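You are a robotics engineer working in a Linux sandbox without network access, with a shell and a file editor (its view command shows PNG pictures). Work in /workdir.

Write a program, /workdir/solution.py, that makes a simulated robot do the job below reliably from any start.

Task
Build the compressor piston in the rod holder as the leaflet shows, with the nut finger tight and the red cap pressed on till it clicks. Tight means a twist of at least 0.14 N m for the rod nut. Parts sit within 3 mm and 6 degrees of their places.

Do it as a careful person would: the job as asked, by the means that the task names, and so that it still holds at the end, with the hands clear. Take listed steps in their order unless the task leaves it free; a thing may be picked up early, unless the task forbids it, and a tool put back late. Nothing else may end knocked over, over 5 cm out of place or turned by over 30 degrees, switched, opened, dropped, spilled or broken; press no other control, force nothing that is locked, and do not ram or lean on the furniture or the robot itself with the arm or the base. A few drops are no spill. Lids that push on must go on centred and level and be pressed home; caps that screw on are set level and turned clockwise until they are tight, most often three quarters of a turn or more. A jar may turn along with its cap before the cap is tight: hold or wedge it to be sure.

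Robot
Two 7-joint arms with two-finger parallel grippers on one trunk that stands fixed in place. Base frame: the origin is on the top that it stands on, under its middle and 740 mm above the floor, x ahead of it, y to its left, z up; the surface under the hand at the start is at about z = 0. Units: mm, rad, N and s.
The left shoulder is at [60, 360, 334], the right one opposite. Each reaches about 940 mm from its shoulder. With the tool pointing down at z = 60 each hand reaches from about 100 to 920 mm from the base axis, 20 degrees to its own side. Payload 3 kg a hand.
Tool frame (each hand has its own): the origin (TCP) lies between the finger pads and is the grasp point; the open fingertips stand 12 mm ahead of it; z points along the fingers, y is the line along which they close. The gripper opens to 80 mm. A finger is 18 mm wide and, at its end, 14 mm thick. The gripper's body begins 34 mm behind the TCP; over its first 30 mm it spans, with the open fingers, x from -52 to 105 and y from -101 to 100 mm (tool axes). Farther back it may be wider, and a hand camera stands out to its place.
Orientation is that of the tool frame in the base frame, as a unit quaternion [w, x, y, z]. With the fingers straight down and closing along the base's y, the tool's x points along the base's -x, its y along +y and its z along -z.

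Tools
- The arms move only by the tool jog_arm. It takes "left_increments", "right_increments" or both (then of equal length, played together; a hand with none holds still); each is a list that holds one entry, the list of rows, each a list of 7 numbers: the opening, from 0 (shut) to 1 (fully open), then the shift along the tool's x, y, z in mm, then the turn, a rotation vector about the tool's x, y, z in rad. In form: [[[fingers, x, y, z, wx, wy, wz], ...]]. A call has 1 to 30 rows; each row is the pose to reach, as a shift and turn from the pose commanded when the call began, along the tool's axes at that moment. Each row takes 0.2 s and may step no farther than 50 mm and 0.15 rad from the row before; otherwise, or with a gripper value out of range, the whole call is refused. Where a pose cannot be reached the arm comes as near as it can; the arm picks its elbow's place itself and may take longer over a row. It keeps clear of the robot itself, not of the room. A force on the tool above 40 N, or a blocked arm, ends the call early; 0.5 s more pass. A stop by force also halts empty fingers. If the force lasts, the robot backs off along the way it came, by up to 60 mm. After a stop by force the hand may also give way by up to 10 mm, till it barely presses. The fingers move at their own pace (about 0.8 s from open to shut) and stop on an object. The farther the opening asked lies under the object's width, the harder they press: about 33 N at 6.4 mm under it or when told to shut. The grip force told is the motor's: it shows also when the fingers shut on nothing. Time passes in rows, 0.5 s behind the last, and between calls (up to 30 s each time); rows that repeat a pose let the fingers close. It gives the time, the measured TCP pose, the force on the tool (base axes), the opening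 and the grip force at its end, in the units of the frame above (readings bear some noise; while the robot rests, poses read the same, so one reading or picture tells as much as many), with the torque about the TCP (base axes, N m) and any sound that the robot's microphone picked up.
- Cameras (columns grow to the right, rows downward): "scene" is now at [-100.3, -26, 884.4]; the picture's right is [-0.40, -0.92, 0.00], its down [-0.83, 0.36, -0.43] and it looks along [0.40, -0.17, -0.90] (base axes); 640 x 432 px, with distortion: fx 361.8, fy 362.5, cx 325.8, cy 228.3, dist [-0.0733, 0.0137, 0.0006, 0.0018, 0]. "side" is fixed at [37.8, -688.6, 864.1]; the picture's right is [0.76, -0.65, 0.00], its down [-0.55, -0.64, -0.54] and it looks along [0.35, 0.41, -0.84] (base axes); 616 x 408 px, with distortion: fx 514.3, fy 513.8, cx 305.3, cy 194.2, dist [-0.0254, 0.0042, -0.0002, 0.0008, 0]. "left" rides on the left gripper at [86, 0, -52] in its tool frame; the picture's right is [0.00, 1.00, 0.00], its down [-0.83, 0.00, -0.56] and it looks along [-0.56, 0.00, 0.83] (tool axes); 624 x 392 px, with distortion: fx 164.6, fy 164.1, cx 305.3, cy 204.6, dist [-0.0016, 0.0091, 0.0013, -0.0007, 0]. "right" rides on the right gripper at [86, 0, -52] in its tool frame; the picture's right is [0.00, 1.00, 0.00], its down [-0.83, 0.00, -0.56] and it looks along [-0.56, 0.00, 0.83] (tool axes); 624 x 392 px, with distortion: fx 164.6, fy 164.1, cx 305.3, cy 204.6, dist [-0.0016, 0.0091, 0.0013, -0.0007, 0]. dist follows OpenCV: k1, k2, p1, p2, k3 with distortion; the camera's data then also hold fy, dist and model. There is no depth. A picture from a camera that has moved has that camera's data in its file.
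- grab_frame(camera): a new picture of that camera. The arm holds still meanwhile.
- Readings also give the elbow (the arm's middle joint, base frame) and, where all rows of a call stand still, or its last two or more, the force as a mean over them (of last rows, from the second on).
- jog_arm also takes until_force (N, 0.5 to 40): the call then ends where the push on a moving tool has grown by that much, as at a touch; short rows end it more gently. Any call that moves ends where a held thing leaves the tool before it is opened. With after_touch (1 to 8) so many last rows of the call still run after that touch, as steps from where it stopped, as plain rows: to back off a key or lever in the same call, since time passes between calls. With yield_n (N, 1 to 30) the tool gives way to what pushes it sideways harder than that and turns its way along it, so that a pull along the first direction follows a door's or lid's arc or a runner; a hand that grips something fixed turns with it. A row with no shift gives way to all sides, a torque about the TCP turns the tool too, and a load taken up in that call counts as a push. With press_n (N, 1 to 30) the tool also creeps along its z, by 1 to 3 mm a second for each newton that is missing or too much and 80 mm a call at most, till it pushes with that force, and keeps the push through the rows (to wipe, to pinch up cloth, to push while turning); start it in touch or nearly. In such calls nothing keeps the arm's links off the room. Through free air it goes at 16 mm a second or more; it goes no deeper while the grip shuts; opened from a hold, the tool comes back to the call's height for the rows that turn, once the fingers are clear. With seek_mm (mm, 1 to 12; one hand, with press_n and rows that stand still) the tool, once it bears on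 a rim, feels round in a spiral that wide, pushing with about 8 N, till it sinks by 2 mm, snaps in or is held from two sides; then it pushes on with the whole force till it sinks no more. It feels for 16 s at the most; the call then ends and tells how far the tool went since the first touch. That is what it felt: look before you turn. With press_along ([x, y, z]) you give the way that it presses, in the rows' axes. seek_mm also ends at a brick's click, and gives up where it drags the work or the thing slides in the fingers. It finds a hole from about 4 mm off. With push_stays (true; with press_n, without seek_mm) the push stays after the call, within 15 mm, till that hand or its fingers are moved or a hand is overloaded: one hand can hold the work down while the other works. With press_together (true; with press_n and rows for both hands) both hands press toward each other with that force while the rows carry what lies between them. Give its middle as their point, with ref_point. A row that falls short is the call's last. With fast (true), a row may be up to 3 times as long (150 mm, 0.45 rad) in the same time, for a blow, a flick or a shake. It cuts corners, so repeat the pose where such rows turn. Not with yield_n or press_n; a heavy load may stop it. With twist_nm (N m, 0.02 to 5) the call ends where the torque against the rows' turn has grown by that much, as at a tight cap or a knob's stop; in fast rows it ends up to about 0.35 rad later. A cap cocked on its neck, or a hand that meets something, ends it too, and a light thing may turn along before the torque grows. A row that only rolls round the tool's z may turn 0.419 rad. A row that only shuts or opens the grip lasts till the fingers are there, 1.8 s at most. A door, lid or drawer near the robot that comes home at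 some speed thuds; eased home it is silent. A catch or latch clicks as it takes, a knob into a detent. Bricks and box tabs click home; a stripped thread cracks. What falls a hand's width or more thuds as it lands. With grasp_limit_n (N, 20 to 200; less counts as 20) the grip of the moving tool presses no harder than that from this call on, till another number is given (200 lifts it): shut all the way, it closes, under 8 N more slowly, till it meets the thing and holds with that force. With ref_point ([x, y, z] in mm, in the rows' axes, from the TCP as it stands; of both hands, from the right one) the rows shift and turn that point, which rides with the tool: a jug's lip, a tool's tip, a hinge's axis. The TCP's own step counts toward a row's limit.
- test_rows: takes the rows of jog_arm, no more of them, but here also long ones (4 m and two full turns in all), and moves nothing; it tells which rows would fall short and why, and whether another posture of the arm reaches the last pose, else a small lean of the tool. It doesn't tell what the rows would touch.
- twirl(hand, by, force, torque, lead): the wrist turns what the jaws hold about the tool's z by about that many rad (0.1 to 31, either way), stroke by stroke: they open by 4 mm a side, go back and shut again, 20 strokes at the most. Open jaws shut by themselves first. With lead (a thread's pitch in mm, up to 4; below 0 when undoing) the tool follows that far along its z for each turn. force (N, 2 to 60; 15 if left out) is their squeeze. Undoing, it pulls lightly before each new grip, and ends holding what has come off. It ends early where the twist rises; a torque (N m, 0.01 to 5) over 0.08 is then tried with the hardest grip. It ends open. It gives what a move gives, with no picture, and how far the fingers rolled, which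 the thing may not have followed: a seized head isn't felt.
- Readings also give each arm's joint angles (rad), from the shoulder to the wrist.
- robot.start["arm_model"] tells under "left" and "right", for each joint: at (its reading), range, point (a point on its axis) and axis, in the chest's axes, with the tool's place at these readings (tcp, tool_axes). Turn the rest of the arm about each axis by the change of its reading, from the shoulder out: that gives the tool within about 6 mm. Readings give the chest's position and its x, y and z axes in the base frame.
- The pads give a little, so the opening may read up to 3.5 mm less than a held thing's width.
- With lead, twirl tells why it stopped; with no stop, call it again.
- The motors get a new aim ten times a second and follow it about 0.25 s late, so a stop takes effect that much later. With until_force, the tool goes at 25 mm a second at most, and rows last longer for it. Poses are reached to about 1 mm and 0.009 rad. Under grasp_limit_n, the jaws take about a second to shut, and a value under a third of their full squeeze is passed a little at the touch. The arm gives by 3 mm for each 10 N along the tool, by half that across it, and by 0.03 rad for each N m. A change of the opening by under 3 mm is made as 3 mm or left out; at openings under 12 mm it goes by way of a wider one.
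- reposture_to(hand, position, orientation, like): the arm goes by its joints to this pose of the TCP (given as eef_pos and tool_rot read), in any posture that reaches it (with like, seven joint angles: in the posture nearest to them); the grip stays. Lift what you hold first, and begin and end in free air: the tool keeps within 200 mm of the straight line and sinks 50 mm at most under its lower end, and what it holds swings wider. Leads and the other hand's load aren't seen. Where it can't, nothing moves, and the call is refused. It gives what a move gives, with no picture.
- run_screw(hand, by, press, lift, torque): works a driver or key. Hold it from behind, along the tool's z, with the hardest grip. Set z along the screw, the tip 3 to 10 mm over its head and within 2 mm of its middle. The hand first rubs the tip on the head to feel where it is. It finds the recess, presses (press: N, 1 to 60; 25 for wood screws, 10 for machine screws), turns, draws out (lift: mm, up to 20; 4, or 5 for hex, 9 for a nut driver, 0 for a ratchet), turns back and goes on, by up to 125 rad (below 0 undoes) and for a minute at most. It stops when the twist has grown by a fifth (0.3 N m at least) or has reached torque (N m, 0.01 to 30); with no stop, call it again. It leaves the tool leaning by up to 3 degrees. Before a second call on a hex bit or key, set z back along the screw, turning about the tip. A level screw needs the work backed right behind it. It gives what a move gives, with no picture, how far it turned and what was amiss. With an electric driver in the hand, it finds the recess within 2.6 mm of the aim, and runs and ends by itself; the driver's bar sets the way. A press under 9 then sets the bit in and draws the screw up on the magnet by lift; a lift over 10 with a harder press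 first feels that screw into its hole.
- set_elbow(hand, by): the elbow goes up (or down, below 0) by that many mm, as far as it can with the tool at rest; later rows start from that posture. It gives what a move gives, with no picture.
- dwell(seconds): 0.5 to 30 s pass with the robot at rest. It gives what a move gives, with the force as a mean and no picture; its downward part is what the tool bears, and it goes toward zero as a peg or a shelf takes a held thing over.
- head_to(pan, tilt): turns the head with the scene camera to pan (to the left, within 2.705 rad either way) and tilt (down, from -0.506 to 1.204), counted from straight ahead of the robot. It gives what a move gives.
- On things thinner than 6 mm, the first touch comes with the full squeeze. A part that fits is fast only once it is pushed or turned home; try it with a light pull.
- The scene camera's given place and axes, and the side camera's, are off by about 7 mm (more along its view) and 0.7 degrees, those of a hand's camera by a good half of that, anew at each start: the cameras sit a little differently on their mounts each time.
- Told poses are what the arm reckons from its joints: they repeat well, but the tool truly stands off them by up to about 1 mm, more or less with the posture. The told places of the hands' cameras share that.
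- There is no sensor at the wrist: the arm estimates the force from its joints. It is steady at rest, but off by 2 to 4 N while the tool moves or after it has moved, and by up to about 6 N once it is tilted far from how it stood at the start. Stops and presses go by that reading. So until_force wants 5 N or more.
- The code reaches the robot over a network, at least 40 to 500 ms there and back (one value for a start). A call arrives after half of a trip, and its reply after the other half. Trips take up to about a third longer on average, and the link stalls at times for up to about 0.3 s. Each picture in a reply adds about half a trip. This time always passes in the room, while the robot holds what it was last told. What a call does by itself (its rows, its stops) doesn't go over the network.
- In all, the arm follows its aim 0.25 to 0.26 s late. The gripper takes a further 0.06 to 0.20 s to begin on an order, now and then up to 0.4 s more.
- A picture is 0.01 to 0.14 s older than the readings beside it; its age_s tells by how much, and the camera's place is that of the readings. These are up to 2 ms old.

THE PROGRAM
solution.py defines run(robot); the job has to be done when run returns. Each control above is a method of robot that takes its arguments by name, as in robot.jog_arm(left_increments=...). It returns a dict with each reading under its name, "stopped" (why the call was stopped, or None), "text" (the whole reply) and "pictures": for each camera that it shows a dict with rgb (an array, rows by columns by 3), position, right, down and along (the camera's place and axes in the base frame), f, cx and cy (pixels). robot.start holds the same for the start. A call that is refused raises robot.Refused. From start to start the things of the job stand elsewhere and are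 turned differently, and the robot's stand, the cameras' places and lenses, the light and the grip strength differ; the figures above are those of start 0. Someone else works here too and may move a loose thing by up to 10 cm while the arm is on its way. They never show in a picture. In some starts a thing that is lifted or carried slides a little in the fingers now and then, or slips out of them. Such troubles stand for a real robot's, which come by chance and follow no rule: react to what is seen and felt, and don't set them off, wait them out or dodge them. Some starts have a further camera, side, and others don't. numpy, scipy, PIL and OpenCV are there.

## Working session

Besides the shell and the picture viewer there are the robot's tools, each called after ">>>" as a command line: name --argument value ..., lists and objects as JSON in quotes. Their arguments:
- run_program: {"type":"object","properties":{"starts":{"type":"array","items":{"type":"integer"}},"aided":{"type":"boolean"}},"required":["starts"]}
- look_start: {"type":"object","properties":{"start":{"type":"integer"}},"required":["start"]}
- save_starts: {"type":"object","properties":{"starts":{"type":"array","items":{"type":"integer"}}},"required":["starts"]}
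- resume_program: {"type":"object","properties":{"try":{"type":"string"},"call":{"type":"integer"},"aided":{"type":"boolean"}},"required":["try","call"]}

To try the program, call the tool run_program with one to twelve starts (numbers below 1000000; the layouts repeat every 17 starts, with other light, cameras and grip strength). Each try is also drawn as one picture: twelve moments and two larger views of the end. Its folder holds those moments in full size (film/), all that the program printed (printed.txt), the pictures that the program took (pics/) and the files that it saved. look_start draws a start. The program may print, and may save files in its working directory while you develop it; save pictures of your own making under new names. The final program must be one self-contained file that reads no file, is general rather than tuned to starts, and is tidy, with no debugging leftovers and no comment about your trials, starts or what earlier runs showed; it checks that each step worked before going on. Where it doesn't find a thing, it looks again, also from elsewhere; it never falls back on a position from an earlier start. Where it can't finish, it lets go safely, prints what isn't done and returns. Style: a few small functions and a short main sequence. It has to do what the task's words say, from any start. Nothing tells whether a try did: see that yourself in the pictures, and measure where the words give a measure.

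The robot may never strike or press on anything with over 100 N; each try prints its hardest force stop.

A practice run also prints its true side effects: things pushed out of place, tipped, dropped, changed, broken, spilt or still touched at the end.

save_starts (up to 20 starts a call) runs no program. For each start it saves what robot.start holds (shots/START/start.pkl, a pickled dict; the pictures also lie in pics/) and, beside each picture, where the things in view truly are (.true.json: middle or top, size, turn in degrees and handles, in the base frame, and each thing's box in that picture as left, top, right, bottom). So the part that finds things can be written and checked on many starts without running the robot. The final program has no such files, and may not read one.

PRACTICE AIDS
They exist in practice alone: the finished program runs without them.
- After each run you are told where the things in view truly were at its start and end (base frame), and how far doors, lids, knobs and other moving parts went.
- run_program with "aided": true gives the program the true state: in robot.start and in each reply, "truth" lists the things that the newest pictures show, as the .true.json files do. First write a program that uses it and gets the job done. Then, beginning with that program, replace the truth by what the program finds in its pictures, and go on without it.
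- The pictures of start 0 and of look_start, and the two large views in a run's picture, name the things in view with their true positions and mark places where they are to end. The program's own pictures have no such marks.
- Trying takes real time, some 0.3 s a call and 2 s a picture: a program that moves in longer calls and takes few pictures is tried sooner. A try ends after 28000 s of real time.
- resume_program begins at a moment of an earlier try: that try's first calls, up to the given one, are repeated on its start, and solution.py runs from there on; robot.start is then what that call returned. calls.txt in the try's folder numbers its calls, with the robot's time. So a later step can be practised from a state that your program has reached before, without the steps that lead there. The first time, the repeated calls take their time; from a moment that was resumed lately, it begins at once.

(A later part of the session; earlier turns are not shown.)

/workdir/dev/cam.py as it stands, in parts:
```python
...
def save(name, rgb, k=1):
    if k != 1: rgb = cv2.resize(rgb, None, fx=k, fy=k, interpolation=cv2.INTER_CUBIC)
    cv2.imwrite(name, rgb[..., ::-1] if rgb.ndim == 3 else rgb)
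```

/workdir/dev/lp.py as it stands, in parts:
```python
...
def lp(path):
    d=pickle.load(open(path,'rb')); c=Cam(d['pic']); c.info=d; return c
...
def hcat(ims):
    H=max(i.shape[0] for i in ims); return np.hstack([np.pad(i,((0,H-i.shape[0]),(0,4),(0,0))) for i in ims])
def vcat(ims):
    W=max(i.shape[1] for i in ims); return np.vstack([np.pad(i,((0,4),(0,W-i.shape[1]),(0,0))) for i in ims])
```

>>> run_program --starts '[17,18,19,20,21,22,23,24,25,26,27,28]' --aided true

```text
start 17: the program ran to its end; ended at 20 s after 20 calls; force stops 0; side effects: none; picture: runs/019_start17/film.png
truly, at the start (base frame, mm): piston rod middle [528.0, 51.0, 103.0], turned -88.0 degrees; bottom plate middle [250.0, -138.0, 10.0], turned -68.0 degrees; rider band middle [255.0, -507.0, 6.0], turned -111.0 degrees; ring carrier middle [222.0, -47.0, 7.0], turned -96.0 degrees; scraper ring middle [389.0, -435.0, 4.0], turned -71.0 degrees; ring carrier middle [178.0, 35.0, 7.0], turned -78.0 degrees; sealing ring middle [179.0, -260.0, 4.0], turned -81.0 degrees; ring carrier middle [282.0, 39.0, 7.0], turned -114.0 degrees; sealing ring middle [213.0, -360.0, 4.0], turned -95.0 degrees; band carrier middle [369.0, 21.0, 9.0], turned -79.0 degrees; rider band middle [390.0, -526.0, 6.0], turned -98.0 degrees; dowel pin middle [529.0, 1.0, 21.0], turned -88.0 degrees; dowel pin middle [531.0, -29.0, 21.0], turned -88.0 degrees; top plate middle [336.0, 162.0, 5.0], turned -111.0 degrees; rod washer middle [532.0, -61.0, 20.0], turned -88.0 degrees; rod nut middle [269.0, -215.0, 6.0], turned -104.0 degrees
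truly, at the end (base frame, mm): piston rod middle [528.0, 51.0, 103.0], turned -88.0 degrees; bottom plate middle [250.0, -138.0, 10.0], turned -68.0 degrees; rider band middle [255.0, -507.0, 6.0], turned -111.0 degrees; ring carrier middle [222.0, -47.0, 7.0], turned -96.0 degrees; scraper ring middle [389.0, -435.0, 4.0], turned -71.0 degrees; ring carrier middle [178.0, 35.0, 7.0], turned -78.0 degrees; sealing ring middle [179.0, -260.0, 4.0], turned -81.0 degrees; ring carrier middle [282.0, 39.0, 7.0], turned -114.0 degrees; sealing ring middle [213.0, -360.0, 4.0], turned -95.0 degrees; band carrier middle [369.0, 21.0, 9.0], turned -79.0 degrees; rider band middle [390.0, -526.0, 6.0], turned -98.0 degrees; dowel pin middle [531.0, -29.0, 21.0], turned -88.0 degrees; top plate middle [336.0, 162.0, 5.0], turned -111.0 degrees; rod washer middle [532.0, -61.0, 20.0], turned -88.0 degrees; rod nut middle [269.0, -215.0, 6.0], turned -104.0 degrees; thread cap middle [411.0, -281.0, 7.0], turned -85.0 degrees
robot time 20.1 calls 20 cpu 0

start 18: the program ran to its end; ended at 28 s after 21 calls; force stops 0; side effects: none; picture: runs/019_start18/film.png
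truly, at the start (base frame, mm): piston rod middle [481.0, 404.0, 103.0], turned -61.0 degrees; bottom plate middle [251.0, 248.0, 10.0], turned -88.0 degrees; rider band middle [142.0, -72.0, 6.0], turned -95.0 degrees; ring carrier middle [291.0, 350.0, 7.0], turned -61.0 degrees; scraper ring middle [406.0, 19.0, 4.0], turned -87.0 degrees; ring carrier middle [303.0, 433.0, 7.0], turned -93.0 degrees; sealing ring middle [203.0, 141.0, 4.0], turned -66.0 degrees; ring carrier middle [212.0, 501.0, 7.0], turned -78.0 degrees; sealing ring middle [231.0, 21.0, 4.0], turned -83.0 degrees; band carrier middle [384.0, 335.0, 9.0], turned -99.0 degrees; rider band middle [350.0, -76.0, 6.0], turned -99.0 degrees; dowel pin middle [505.0, 360.0, 21.0], turned -61.0 degrees; dowel pin middle [519.0, 334.0, 21.0], turned -61.0 degrees; top plate middle [306.0, 511.0, 5.0], turned -95.0 degrees; rod washer middle [534.0, 306.0, 20.0], turned -61.0 degrees; rod nut middle [357.0, 138.0, 6.0], turned -88.0 degrees
truly, at the end (base frame, mm): piston rod middle [481.0, 404.0, 103.0], turned -61.0 degrees; bottom plate middle [251.0, 248.0, 10.0], turned -88.0 degrees; rider band middle [142.0, -72.0, 6.0], turned -95.0 degrees; ring carrier middle [291.0, 350.0, 7.0], turned -61.0 degrees; scraper ring middle [406.0, 19.0, 4.0], turned -87.0 degrees; ring carrier middle [303.0, 433.0, 7.0], turned -93.0 degrees; sealing ring middle [203.0, 141.0, 4.0], turned -66.0 degrees; ring carrier middle [212.0, 501.0, 7.0], turned -78.0 degrees; sealing ring middle [231.0, 21.0, 4.0], turned -83.0 degrees; band carrier middle [384.0, 335.0, 9.0], turned -99.0 degrees; rider band middle [350.0, -76.0, 6.0], turned -99.0 degrees; top plate middle [306.0, 511.0, 5.0], turned -95.0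 degrees; rod washer middle [534.0, 306.0, 20.0], turned -61.0 degrees; rod nut middle [357.0, 138.0, 6.0], turned -88.0 degrees; thread cap middle [412.0, 95.0, 7.0], turned -102.0 degrees; leaflet middle [599.0, -11.0, 133.0], turned -97.0 degrees
robot time 27.0 calls 21 cpu 0

start 19: the program ran to its end; ended at 25 s after 21 calls; force stops 0; side effects: none; picture: runs/019_start19/film.png
truly, at the start (base frame, mm): piston rod middle [523.0, 451.0, 103.0], turned -66.0 degrees; bottom plate middle [380.0, 328.0, 10.0], turned -102.0 degrees; rider band middle [206.0, -77.0, 6.0], turned -112.0 degrees; ring carrier middle [241.0, 226.0, 7.0], turned -102.0 degrees; scraper ring middle [326.0, -24.0, 4.0], turned -79.0 degrees; ring carrier middle [176.0, 441.0, 7.0], turned -83.0 degrees; sealing ring middle [284.0, 139.0, 4.0], turned -86.0 degrees; ring carrier middle [222.0, 529.0, 7.0], turned -73.0 degrees; sealing ring middle [153.0, 35.0, 4.0], turned -103.0 degrees; band carrier middle [358.0, 406.0, 9.0], turned -82.0 degrees; rider band middle [354.0, -129.0, 6.0], turned -109.0 degrees; dowel pin middle [555.0, 378.0, 21.0], turned -66.0 degrees; top plate middle [337.0, 564.0, 5.0], turned -111.0 degrees; rod washer middle [569.0, 348.0, 20.0], turned -66.0 degrees; rod nut middle [344.0, 64.0, 6.0], turned -81.0 degrees; thread cap middle [357.0, 111.0, 7.0], turned -58.0 degrees
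truly, at the end (base frame, mm): piston rod middle [523.0, 451.0, 103.0], turned -66.0 degrees; bottom plate middle [380.0, 328.0, 10.0], turned -102.0 degrees; rider band middle [206.0, -77.0, 6.0], turned -112.0 degrees; ring carrier middle [241.0, 226.0, 7.0], turned -102.0 degrees; scraper ring middle [326.0, -24.0, 4.0], turned -79.0 degrees; ring carrier middle [176.0, 441.0, 7.0], turned -83.0 degrees; sealing ring middle [284.0, 139.0, 4.0], turned -86.0 degrees; ring carrier middle [222.0, 529.0, 7.0], turned -73.0 degrees; sealing ring middle [153.0, 35.0, 4.0], turned -103.0 degrees; band carrier middle [358.0, 406.0, 9.0], turned -82.0 degrees; rider band middle [354.0, -129.0, 6.0], turned -109.0 degrees; dowel pin middle [555.0, 378.0, 21.0], turned -66.0 degrees; top plate middle [337.0, 564.0, 5.0], turned -111.0 degrees; rod washer middle [569.0, 348.0, 20.0], turned -66.0 degrees; rod nut middle [344.0, 64.0, 6.0], turned -81.0 degrees; thread cap middle [357.0, 111.0, 7.0], turned -58.0 degrees
robot time 24.1 calls 21 cpu 0

start 20: the program ran to its end; ended at 23 s after 21 calls; force stops 0; side effects: none; picture: runs/019_start20/film.png
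truly, at the start (base frame, mm): piston rod middle [573.0, 342.0, 103.0], turned -112.0 degrees; bottom plate middle [429.0, 334.0, 10.0], turned -94.0 degrees; rider band middle [176.0, -87.0, 6.0], turned -86.0 degrees; ring carrier middle [213.0, 223.0, 7.0], turned -100.0 degrees; scraper ring middle [355.0, 27.0, 4.0], turned -103.0 degrees; ring carrier middle [278.0, 309.0, 7.0], turned -56.0 degrees; sealing ring middle [207.0, 143.0, 4.0], turned -79.0 degrees; ring carrier middle [202.0, 545.0, 7.0], turned -105.0 degrees; sealing ring middle [211.0, 11.0, 4.0], turned -109.0 degrees; band carrier middle [350.0, 423.0, 9.0], turned -116.0 degrees; rider band middle [259.0, -76.0, 6.0], turned -86.0 degrees; dowel pin middle [554.0, 296.0, 21.0], turned -112.0 degrees; dowel pin middle [543.0, 268.0, 21.0], turned -112.0 degrees; top plate middle [463.0, 513.0, 5.0], turned -80.0 degrees; rod washer middle [531.0, 238.0, 20.0], turned -112.0 degrees; rod nut middle [393.0, 136.0, 6.0], turned -87.0 degrees
truly, at the end (base frame, mm): piston rod middle [573.0, 342.0, 103.0], turned -112.0 degrees; bottom plate middle [429.0, 334.0, 10.0], turned -94.0 degrees; rider band middle [176.0, -87.0, 6.0], turned -86.0 degrees; ring carrier middle [213.0, 223.0, 7.0], turned -100.0 degrees; scraper ring middle [355.0, 27.0, 4.0], turned -103.0 degrees; ring carrier middle [278.0, 309.0, 7.0], turned -56.0 degrees; sealing ring middle [207.0, 143.0, 4.0], turned -79.0 degrees; ring carrier middle [202.0, 545.0, 7.0], turned -105.0 degrees; sealing ring middle [211.0, 11.0, 4.0], turned -109.0 degrees; band carrier middle [350.0, 423.0, 9.0], turned -116.0 degrees; rider band middle [259.0, -76.0, 6.0], turned -86.0 degrees; top plate middle [463.0, 513.0, 5.0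], turned -80.0 degrees; rod washer middle [531.0, 238.0, 20.0], turned -112.0 degrees; rod nut middle [393.0, 136.0, 6.0], turned -87.0 degrees; thread cap middle [432.0, 114.0, 7.0], turned -91.0 degrees; leaflet middle [589.0, -88.0, 133.0], turned -94.0 degrees
robot time 22.7 calls 21 cpu 0

start 21: the program ran to its end; ended at 23 s after 21 calls; force stops 0; side effects: none; picture: runs/019_start21/film.png
truly, at the start (base frame, mm): piston rod middle [505.0, 419.0, 103.0], turned -102.0 degrees; bottom plate middle [381.0, 336.0, 10.0], turned -83.0 degrees; rider band middle [259.0, -97.0, 6.0], turned -91.0 degrees; ring carrier middle [289.0, 313.0, 7.0], turned -95.0 degrees; scraper ring middle [396.0, 20.0, 4.0], turned -100.0 degrees; ring carrier middle [245.0, 399.0, 7.0], turned -95.0 degrees; sealing ring middle [201.0, 202.0, 4.0], turned -64.0 degrees; ring carrier middle [182.0, 544.0, 7.0], turned -114.0 degrees; sealing ring middle [211.0, 30.0, 4.0], turned -124.0 degrees; band carrier middle [400.0, 453.0, 9.0], turned -88.0 degrees; rider band middle [368.0, -97.0, 6.0], turned -88.0 degrees; dowel pin middle [494.0, 370.0, 21.0], turned -102.0 degrees; dowel pin middle [488.0, 341.0, 21.0], turned -102.0 degrees; top plate middle [298.0, 500.0, 5.0], turned -121.0 degrees; rod washer middle [481.0, 310.0, 20.0], turned -102.0 degrees; rod nut middle [330.0, 117.0, 6.0], turned -101.0 degrees
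truly, at the end (base frame, mm): piston rod middle [505.0, 419.0, 103.0], turned -102.0 degrees; bottom plate middle [381.0, 336.0, 10.0], turned -83.0 degrees; rider band middle [259.0, -97.0, 6.0], turned -91.0 degrees; ring carrier middle [289.0, 313.0, 7.0], turned -95.0 degrees; scraper ring middle [396.0, 20.0, 4.0], turned -100.0 degrees; ring carrier middle [245.0, 399.0, 7.0], turned -95.0 degrees; sealing ring middle [201.0, 202.0, 4.0], turned -64.0 degrees; ring carrier middle [182.0, 544.0, 7.0], turned -114.0 degrees; sealing ring middle [211.0, 30.0, 4.0], turned -124.0 degrees; band carrier middle [400.0, 453.0, 9.0], turned -88.0 degrees; rider band middle [368.0, -97.0, 6.0], turned -88.0 degrees; top plate middle [298.0, 500.0, 5.0], turned -121.0 degrees; rod washer middle [481.0, 310.0, 20.0], turned -102.0 degrees; rod nut middle [330.0, 117.0, 6.0], turned -101.0 degrees; thread cap middle [433.0, 208.0, 7.0], turned -109.0 degrees; leaflet middle [572.0, -77.0, 133.0], turned -99.0 degrees
robot time 22.4 calls 21 cpu 0

start 22: the program ran to its end; ended at 31 s after 21 calls; force stops 0; side effects: none; picture: runs/019_start22/film.png
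truly, at the start (base frame, mm): piston rod middle [518.0, 31.0, 103.0], turned -98.0 degrees; bottom plate middle [218.0, -186.0, 10.0], turned -116.0 degrees; rider band middle [234.0, -510.0, 6.0], turned -72.0 degrees; ring carrier middle [186.0, -47.0, 7.0], turned -87.0 degrees; scraper ring middle [335.0, -392.0, 4.0], turned -62.0 degrees; ring carrier middle [248.0, 27.0, 7.0], turned -96.0 degrees; sealing ring middle [215.0, -302.0, 4.0], turned -79.0 degrees; ring carrier middle [213.0, 122.0, 7.0], turned -97.0 degrees; sealing ring middle [213.0, -426.0, 4.0], turned -96.0 degrees; band carrier middle [324.0, 33.0, 9.0], turned -100.0 degrees; rider band middle [414.0, -497.0, 6.0], turned -123.0 degrees; dowel pin middle [512.0, -19.0, 21.0], turned -98.0 degrees; dowel pin middle [508.0, -48.0, 21.0], turned -98.0 degrees; top plate middle [407.0, 136.0, 5.0], turned -114.0 degrees; rod washer middle [504.0, -80.0, 20.0], turned -98.0 degrees; rod nut middle [388.0, -272.0, 6.0], turned -89.0 degrees
truly, at the end (base frame, mm): piston rod middle [518.0, 31.0, 103.0], turned -98.0 degrees; bottom plate middle [218.0, -186.0, 10.0], turned -116.0 degrees; rider band middle [234.0, -510.0, 6.0], turned -72.0 degrees; ring carrier middle [186.0, -47.0, 7.0], turned -87.0 degrees; scraper ring middle [335.0, -392.0, 4.0], turned -62.0 degrees; ring carrier middle [248.0, 27.0, 7.0], turned -96.0 degrees; sealing ring middle [215.0, -302.0, 4.0], turned -79.0 degrees; ring carrier middle [213.0, 122.0, 7.0], turned -97.0 degrees; sealing ring middle [213.0, -426.0, 4.0], turned -96.0 degrees; band carrier middle [324.0, 33.0, 9.0], turned -100.0 degrees; rider band middle [414.0, -497.0, 6.0], turned -123.0 degrees; dowel pin middle [508.0, -48.0,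 21.0], turned -98.0 degrees; top plate middle [407.0, 136.0, 5.0], turned -114.0 degrees; rod washer middle [504.0, -80.0, 20.0], turned -98.0 degrees; rod nut middle [388.0, -272.0, 6.0], turned -89.0 degrees; thread cap middle [347.0, -278.0, 7.0], turned -126.0 degrees
robot time 29.7 calls 21 cpu 0

start 23: the program ran to its end; ended at 24 s after 21 calls; force stops 0; side effects: none; picture: runs/019_start23/film.png
truly, at the start (base frame, mm): piston rod middle [450.0, 479.0, 103.0], turned -103.0 degrees; bottom plate middle [320.0, 329.0, 10.0], turned -75.0 degrees; rider band middle [160.0, -48.0, 6.0], turned -95.0 degrees; ring carrier middle [228.0, 220.0, 7.0], turned -105.0 degrees; scraper ring middle [343.0, 42.0, 4.0], turned -80.0 degrees; ring carrier middle [232.0, 378.0, 7.0], turned -83.0 degrees; sealing ring middle [234.0, 94.0, 4.0], turned -104.0 degrees; ring carrier middle [232.0, 568.0, 7.0], turned -123.0 degrees; sealing ring middle [260.0, 9.0, 4.0], turned -85.0 degrees; band carrier middle [314.0, 410.0, 9.0], turned -86.0 degrees; rider band middle [302.0, -78.0, 6.0], turned -64.0 degrees; dowel pin middle [438.0, 431.0, 21.0], turned -103.0 degrees; dowel pin middle [431.0, 402.0, 21.0], turned -103.0 degrees; top plate middle [326.0, 505.0, 5.0], turned -97.0 degrees; rod washer middle [424.0, 370.0, 20.0], turned -103.0 degrees; rod nut middle [387.0, 125.0, 6.0], turned -90.0 degrees
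truly, at the end (base frame, mm): piston rod middle [450.0, 479.0, 103.0], turned -103.0 degrees; bottom plate middle [320.0, 329.0, 10.0], turned -75.0 degrees; rider band middle [160.0, -48.0, 6.0], turned -95.0 degrees; ring carrier middle [228.0, 220.0, 7.0], turned -105.0 degrees; scraper ring middle [343.0, 42.0, 4.0], turned -80.0 degrees; ring carrier middle [232.0, 378.0, 7.0], turned -83.0 degrees; sealing ring middle [234.0, 94.0, 4.0], turned -104.0 degrees; ring carrier middle [232.0, 568.0, 7.0], turned -123.0 degrees; sealing ring middle [260.0, 9.0, 4.0], turned -85.0 degrees; band carrier middle [314.0, 410.0, 9.0], turned -86.0 degrees; rider band middle [302.0, -78.0, 6.0], turned -64.0 degrees; dowel pin middle [438.0, 431.0, 21.0], turned -103.0 degrees; dowel pin middle [431.0, 402.0, 21.0], turned -103.0 degrees; top plate middle [326.0, 505.0, 5.0], turned -97.0 degrees; rod washer middle [424.0, 370.0, 20.0], turned -103.0 degrees; rod nut middle [387.0, 125.0, 6.0], turned -90.0 degrees
robot time 23.8 calls 21 cpu 0

start 24: the program ran to its end; ended at 20 s after 21 calls; force stops 0; side effects: none; picture: runs/019_start24/film.png
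truly, at the start (base frame, mm): piston rod middle [490.0, 357.0, 103.0], turned -108.0 degrees; bottom plate middle [347.0, 352.0, 10.0], turned -89.0 degrees; rider band middle [200.0, -101.0, 6.0], turned -67.0 degrees; ring carrier middle [169.0, 271.0, 7.0], turned -53.0 degrees; scraper ring middle [366.0, 12.0, 4.0], turned -85.0 degrees; ring carrier middle [187.0, 366.0, 7.0], turned -128.0 degrees; sealing ring middle [183.0, 170.0, 4.0], turned -60.0 degrees; ring carrier middle [178.0, 483.0, 7.0], turned -108.0 degrees; sealing ring middle [271.0, 18.0, 4.0], turned -86.0 degrees; band carrier middle [415.0, 469.0, 9.0], turned -77.0 degrees; rider band middle [329.0, -85.0, 6.0], turned -96.0 degrees; dowel pin middle [474.0, 309.0, 21.0], turned -108.0 degrees; dowel pin middle [465.0, 281.0, 21.0], turned -108.0 degrees; top plate middle [343.0, 561.0, 5.0], turned -93.0 degrees; rod washer middle [455.0, 250.0, 20.0], turned -108.0 degrees; rod nut middle [268.0, 156.0, 6.0], turned -55.0 degrees
truly, at the end (base frame, mm): piston rod middle [490.0, 357.0, 103.0], turned -108.0 degrees; bottom plate middle [347.0, 352.0, 10.0], turned -89.0 degrees; rider band middle [200.0, -101.0, 6.0], turned -67.0 degrees; ring carrier middle [169.0, 271.0, 7.0], turned -53.0 degrees; scraper ring middle [366.0, 12.0, 4.0], turned -85.0 degrees; ring carrier middle [187.0, 366.0, 7.0], turned -128.0 degrees; sealing ring middle [183.0, 170.0, 4.0], turned -60.0 degrees; ring carrier middle [178.0, 483.0, 7.0], turned -108.0 degrees; sealing ring middle [271.0, 18.0, 4.0], turned -86.0 degrees; band carrier middle [415.0, 469.0, 9.0], turned -77.0 degrees; rider band middle [329.0, -85.0, 6.0], turned -96.0 degrees; dowel pin middle [474.0, 309.0, 21.0],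 turned -108.0 degrees; dowel pin middle [465.0, 281.0, 21.0], turned -108.0 degrees; top plate middle [343.0, 561.0, 5.0], turned -93.0 degrees; rod washer middle [455.0, 250.0, 20.0], turned -108.0 degrees; rod nut middle [268.0, 156.0, 6.0], turned -55.0 degrees
robot time 20.2 calls 21 cpu 0

start 25: the program ran to its end; ended at 22 s after 21 calls; force stops 0; side effects: none; picture: runs/019_start25/film.png
truly, at the start (base frame, mm): piston rod middle [474.0, 389.0, 103.0], turned -96.0 degrees; bottom plate middle [257.0, 240.0, 10.0], turned -112.0 degrees; rider band middle [151.0, -23.0, 6.0], turned -105.0 degrees; ring carrier middle [178.0, 219.0, 7.0], turned -93.0 degrees; scraper ring middle [368.0, -7.0, 4.0], turned -109.0 degrees; ring carrier middle [222.0, 389.0, 7.0], turned -112.0 degrees; sealing ring middle [180.0, 107.0, 4.0], turned -98.0 degrees; sealing ring middle [260.0, 23.0, 4.0], turned -67.0 degrees; band carrier middle [319.0, 382.0, 9.0], turned -64.0 degrees; rider band middle [259.0, -103.0, 6.0], turned -67.0 degrees; dowel pin middle [470.0, 339.0, 21.0], turned -96.0 degrees; dowel pin middle [467.0, 309.0, 21.0], turned -96.0 degrees; top plate middle [390.0, 506.0, 5.0], turned -59.0 degrees; rod washer middle [464.0, 277.0, 20.0], turned -96.0 degrees; rod nut middle [260.0, 116.0, 6.0], turned -118.0 degrees; thread cap middle [326.0, 72.0, 7.0], turned -59.0 degrees
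truly, at the end (base frame, mm): piston rod middle [474.0, 389.0, 103.0], turned -96.0 degrees; bottom plate middle [257.0, 240.0, 10.0], turned -112.0 degrees; rider band middle [151.0, -23.0, 6.0], turned -105.0 degrees; ring carrier middle [178.0, 219.0, 7.0], turned -93.0 degrees; scraper ring middle [368.0, -7.0, 4.0], turned -109.0 degrees; ring carrier middle [222.0, 389.0, 7.0], turned -112.0 degrees; sealing ring middle [180.0, 107.0, 4.0], turned -98.0 degrees; ring carrier middle [125.0, 466.0, 7.0], turned -103.0 degrees; sealing ring middle [260.0, 23.0, 4.0], turned -67.0 degrees; band carrier middle [319.0, 382.0, 9.0], turned -64.0 degrees; rider band middle [259.0, -103.0, 6.0], turned -67.0 degrees; top plate middle [390.0, 506.0, 5.0], turned -59.0 degrees; rod washer middle [464.0, 277.0, 20.0], turned -96.0 degrees; rod nut middle [260.0, 116.0, 6.0], turned -118.0 degrees; thread cap middle [326.0, 72.0, 7.0], turned -59.0 degrees; leaflet middle [552.0, -61.0, 133.0], turned -92.0 degrees
robot time 21.9 calls 21 cpu 0

start 26: the program ran to its end; ended at 23 s after 21 calls; force stops 0; side effects: none; picture: runs/019_start26/film.png
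truly, at the start (base frame, mm): piston rod middle [520.0, 476.0, 103.0], turned -105.0 degrees; bottom plate middle [278.0, 261.0, 10.0], turned -96.0 degrees; rider band middle [257.0, -71.0, 6.0], turned -63.0 degrees; ring carrier middle [177.0, 213.0, 7.0], turned -91.0 degrees; scraper ring middle [361.0, 0.0, 4.0], turned -109.0 degrees; ring carrier middle [210.0, 396.0, 7.0], turned -83.0 degrees; sealing ring middle [206.0, 131.0, 4.0], turned -70.0 degrees; ring carrier middle [150.0, 504.0, 7.0], turned -64.0 degrees; sealing ring middle [210.0, 39.0, 4.0], turned -117.0 degrees; band carrier middle [362.0, 334.0, 9.0], turned -64.0 degrees; rider band middle [404.0, -102.0, 6.0], turned -100.0 degrees; dowel pin middle [507.0, 428.0, 21.0], turned -105.0 degrees; dowel pin middle [499.0, 399.0, 21.0], turned -105.0 degrees; top plate middle [331.0, 431.0, 5.0], turned -73.0 degrees; rod washer middle [491.0, 368.0, 20.0], turned -105.0 degrees; rod nut middle [407.0, 132.0, 6.0], turned -66.0 degrees
truly, at the end (base frame, mm): piston rod middle [520.0, 476.0, 103.0], turned -105.0 degrees; bottom plate middle [278.0, 261.0, 10.0], turned -96.0 degrees; rider band middle [257.0, -71.0, 6.0], turned -63.0 degrees; ring carrier middle [177.0, 213.0, 7.0], turned -91.0 degrees; scraper ring middle [361.0, 0.0, 4.0], turned -109.0 degrees; ring carrier middle [210.0, 396.0, 7.0], turned -83.0 degrees; sealing ring middle [206.0, 131.0, 4.0], turned -70.0 degrees; ring carrier middle [150.0, 504.0, 7.0], turned -64.0 degrees; sealing ring middle [210.0, 39.0, 4.0], turned -117.0 degrees; band carrier middle [362.0, 334.0, 9.0], turned -64.0 degrees; rider band middle [404.0, -102.0, 6.0], turned -100.0 degrees; dowel pin middle [499.0, 399.0, 21.0],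 turned -105.0 degrees; top plate middle [331.0, 431.0, 5.0], turned -73.0 degrees; rod washer middle [491.0, 368.0, 20.0], turned -105.0 degrees; rod nut middle [407.0, 132.0, 6.0], turned -66.0 degrees; thread cap middle [284.0, 207.0, 7.0], turned -89.0 degrees
robot time 22.4 calls 21 cpu 0

start 27: the program ran to its end; ended at 27 s after 21 calls; force stops 0; side effects: none; picture: runs/019_start27/film.png
truly, at the start (base frame, mm): piston rod middle [504.0, 354.0, 103.0], turned -99.0 degrees; bottom plate middle [356.0, 344.0, 10.0], turned -64.0 degrees; rider band middle [146.0, -23.0, 6.0], turned -124.0 degrees; ring carrier middle [233.0, 335.0, 7.0], turned -71.0 degrees; scraper ring middle [335.0, 39.0, 4.0], turned -80.0 degrees; ring carrier middle [261.0, 429.0, 7.0], turned -85.0 degrees; sealing ring middle [248.0, 219.0, 4.0], turned -78.0 degrees; ring carrier middle [169.0, 505.0, 7.0], turned -67.0 degrees; sealing ring middle [256.0, 46.0, 4.0], turned -97.0 degrees; band carrier middle [431.0, 448.0, 9.0], turned -69.0 degrees; rider band middle [258.0, -102.0, 6.0], turned -74.0 degrees; dowel pin middle [496.0, 305.0, 21.0], turned -99.0 degrees; dowel pin middle [491.0, 275.0, 21.0], turned -99.0 degrees; top plate middle [277.0, 530.0, 5.0], turned -68.0 degrees; rod washer middle [486.0, 244.0, 20.0], turned -99.0 degrees; rod nut middle [249.0, 109.0, 6.0], turned -79.0 degrees
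truly, at the end (base frame, mm): piston rod middle [504.0, 354.0, 103.0], turned -99.0 degrees; bottom plate middle [356.0, 344.0, 10.0], turned -64.0 degrees; rider band middle [146.0, -23.0, 6.0], turned -124.0 degrees; ring carrier middle [233.0, 335.0, 7.0], turned -71.0 degrees; scraper ring middle [335.0, 39.0, 4.0], turned -80.0 degrees; ring carrier middle [261.0, 429.0, 7.0], turned -85.0 degrees; sealing ring middle [248.0, 219.0, 4.0], turned -78.0 degrees; ring carrier middle [169.0, 505.0, 7.0], turned -67.0 degrees; sealing ring middle [256.0, 46.0, 4.0], turned -97.0 degrees; band carrier middle [431.0, 448.0, 9.0], turned -69.0 degrees; rider band middle [258.0, -102.0, 6.0], turned -74.0 degrees; top plate middle [277.0, 530.0, 5.0], turned -68.0 degrees; rod washer middle [486.0, 244.0, 20.0], turned -99.0 degrees; rod nut middle [249.0, 109.0, 6.0], turned -79.0 degrees; thread cap middle [425.0, 88.0, 7.0], turned -70.0 degrees; leaflet middle [593.0, -77.0, 133.0], turned -92.0 degrees
robot time 26.0 calls 21 cpu 0

start 28: the program ran to its end; ended at 27 s after 21 calls; force stops 0; side effects: none; picture: runs/019_start28/film.png
truly, at the start (base frame, mm): piston rod middle [518.0, 338.0, 103.0], turned -70.0 degrees; bottom plate middle [270.0, 205.0, 10.0], turned -103.0 degrees; rider band middle [220.0, -76.0, 6.0], turned -74.0 degrees; ring carrier middle [190.0, 221.0, 7.0], turned -85.0 degrees; scraper ring middle [378.0, -17.0, 4.0], turned -56.0 degrees; ring carrier middle [261.0, 422.0, 7.0], turned -124.0 degrees; sealing ring middle [182.0, 119.0, 4.0], turned -97.0 degrees; ring carrier middle [369.0, 427.0, 7.0], turned -56.0 degrees; sealing ring middle [241.0, 19.0, 4.0], turned -111.0 degrees;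 band carrier middle [400.0, 343.0, 9.0], turned -93.0 degrees; rider band middle [355.0, -126.0, 6.0], turned -95.0 degrees; dowel pin middle [535.0, 291.0, 21.0], turned -70.0 degrees; dowel pin middle [545.0, 263.0, 21.0], turned -70.0 degrees; top plate middle [277.0, 520.0, 5.0], turned -56.0 degrees; rod washer middle [555.0, 233.0, 20.0], turned -70.0 degrees; rod nut middle [301.0, 116.0, 6.0], turned -76.0 degrees
truly, at the end (base frame, mm): piston rod middle [518.0, 338.0, 103.0], turned -70.0 degrees; bottom plate middle [270.0, 205.0, 10.0], turned -103.0 degrees; rider band middle [220.0, -76.0, 6.0], turned -74.0 degrees; ring carrier middle [190.0, 221.0, 7.0], turned -85.0 degrees; scraper ring middle [378.0, -17.0, 4.0], turned -56.0 degrees; ring carrier middle [261.0, 422.0, 7.0], turned -124.0 degrees; sealing ring middle [182.0, 119.0, 4.0], turned -97.0 degrees; ring carrier middle [369.0, 427.0, 7.0], turned -56.0 degrees; sealing ring middle [241.0, 19.0, 4.0], turned -111.0 degrees; band carrier middle [400.0, 343.0, 9.0], turned -93.0 degrees; rider band middle [355.0, -126.0, 6.0], turned -95.0 degrees; top plate middle [277.0, 520.0, 5.0], turned -56.0 degrees; rod washer middle [555.0, 233.0, 20.0], turned -70.0 degrees; rod nut middle [301.0, 116.0, 6.0], turned -76.0 degrees; thread cap middle [353.0, 122.0, 7.0], turned -110.0 degrees; leaflet middle [571.0, -89.0, 133.0], turned -99.0 degrees
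robot time 26.0 calls 21 cpu 0
```

```bash
cd /workdir; cut -c1-220 runs/019_start18/log.txt | head -30; cat > /tmp/t.py <<'E'
from lp import *
import glob
fs=sorted(glob.glob('runs/019_start18/p0*.pkl')); ims=[]
for f in fs[1:]:
    c=lp(f); ims.append(cv2.resize(c.rgb if c.rgb.shape[1]==640 else c.rgb[::-1,::-1],(780,490),interpolation=cv2.INTER_CUBIC))
save('v/a.png',vcat([hcat(ims[i:i+2]) for i in (0,2,4)]))
E
dev/py /tmp/t.py
```

```text
1 PIC 
2 jog_arm r park/rise t 2.0 p [579.2, 79.2, 429.7] w 80.1 F [-1.7, 0.2, 0.8] q [0.64, 0.41, 0.08, 1.25, -0.03, 1.48, 0.72]  
3 jog_arm r park t 5.5 p [483.5, -343.8, 429.4] w 80.1 F [0.2, 1.3, -0.2] q [0.31, -0.44, -0.23, 2.26, -0.1, 1.32, 0.28]  
4 jog_arm r park t 9.1 p [297.0, -729.9, 429.2] w 80.1 F [0.4, -0.1, -0.4] q [-0.14, -0.52, -0.71, 2.2, -0.34, 1.37, 0.1]  
5 jog_arm l rise t 10.9 p [369.8, 419.5, 399.9] w 80.1 F [0.3, 0.5, -1.1] q [0.07, -0.8, -0.2, 2.59, -0.15, 1.35, -0.04]  
7 jog_arm l approach t 13.7 p [402.8, 575.0, 351.9] w 80.1 F [0.2, -0.5, -0.5] q [-0.01, -0.28, -0.43, 2.26, -0.26, 1.47, -0.34]  
route [[402.96, 575.0, 351.66, 0.0, 0.35]]
8 PIC 
10 jog_arm l approach t 17.0 p [403.0, 399.7, 351.8] w 80.1 F [0.3, 0.5, -0.6] q [0.15, -0.42, -0.22, 2.4, -0.1, 1.51, -0.01]  
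route [[402.96, 400.0, 351.66, 0.0, 0.35]]
11 PIC 
13 jog_arm l approach t 20.3 p [402.5, 225.1, 351.8] w 80.1 F [0.7, 0.9, -0.2] q [0.31, -0.35, 0.01, 2.35, 0.11, 1.48, 0.29]  
route [[402.96, 225.0, 351.66, 0.0, 0.35]]
14 PIC 
16 jog_arm l approach t 23.6 p [402.9, 49.6, 352.8] w 80.1 F [-0.3, -0.2, -0.5] q [0.44, -0.1, 0.2, 2.1, 0.23, 1.44, 0.57]  
route [[402.96, 50.0, 351.66, 0.0, 0.35]]
17 PIC 
19 jog_arm l approach t 27.0 p [402.7, -124.8, 352.6] w 80.1 F [-0.1, 0.9, -0.4] q [0.58, 0.28, 0.32, 1.65, 0.19, 1.45, 0.86]  
route [[402.96, -125.0, 351.66, 0.0, 0.35]]
20 PIC 
21 PIC 
```

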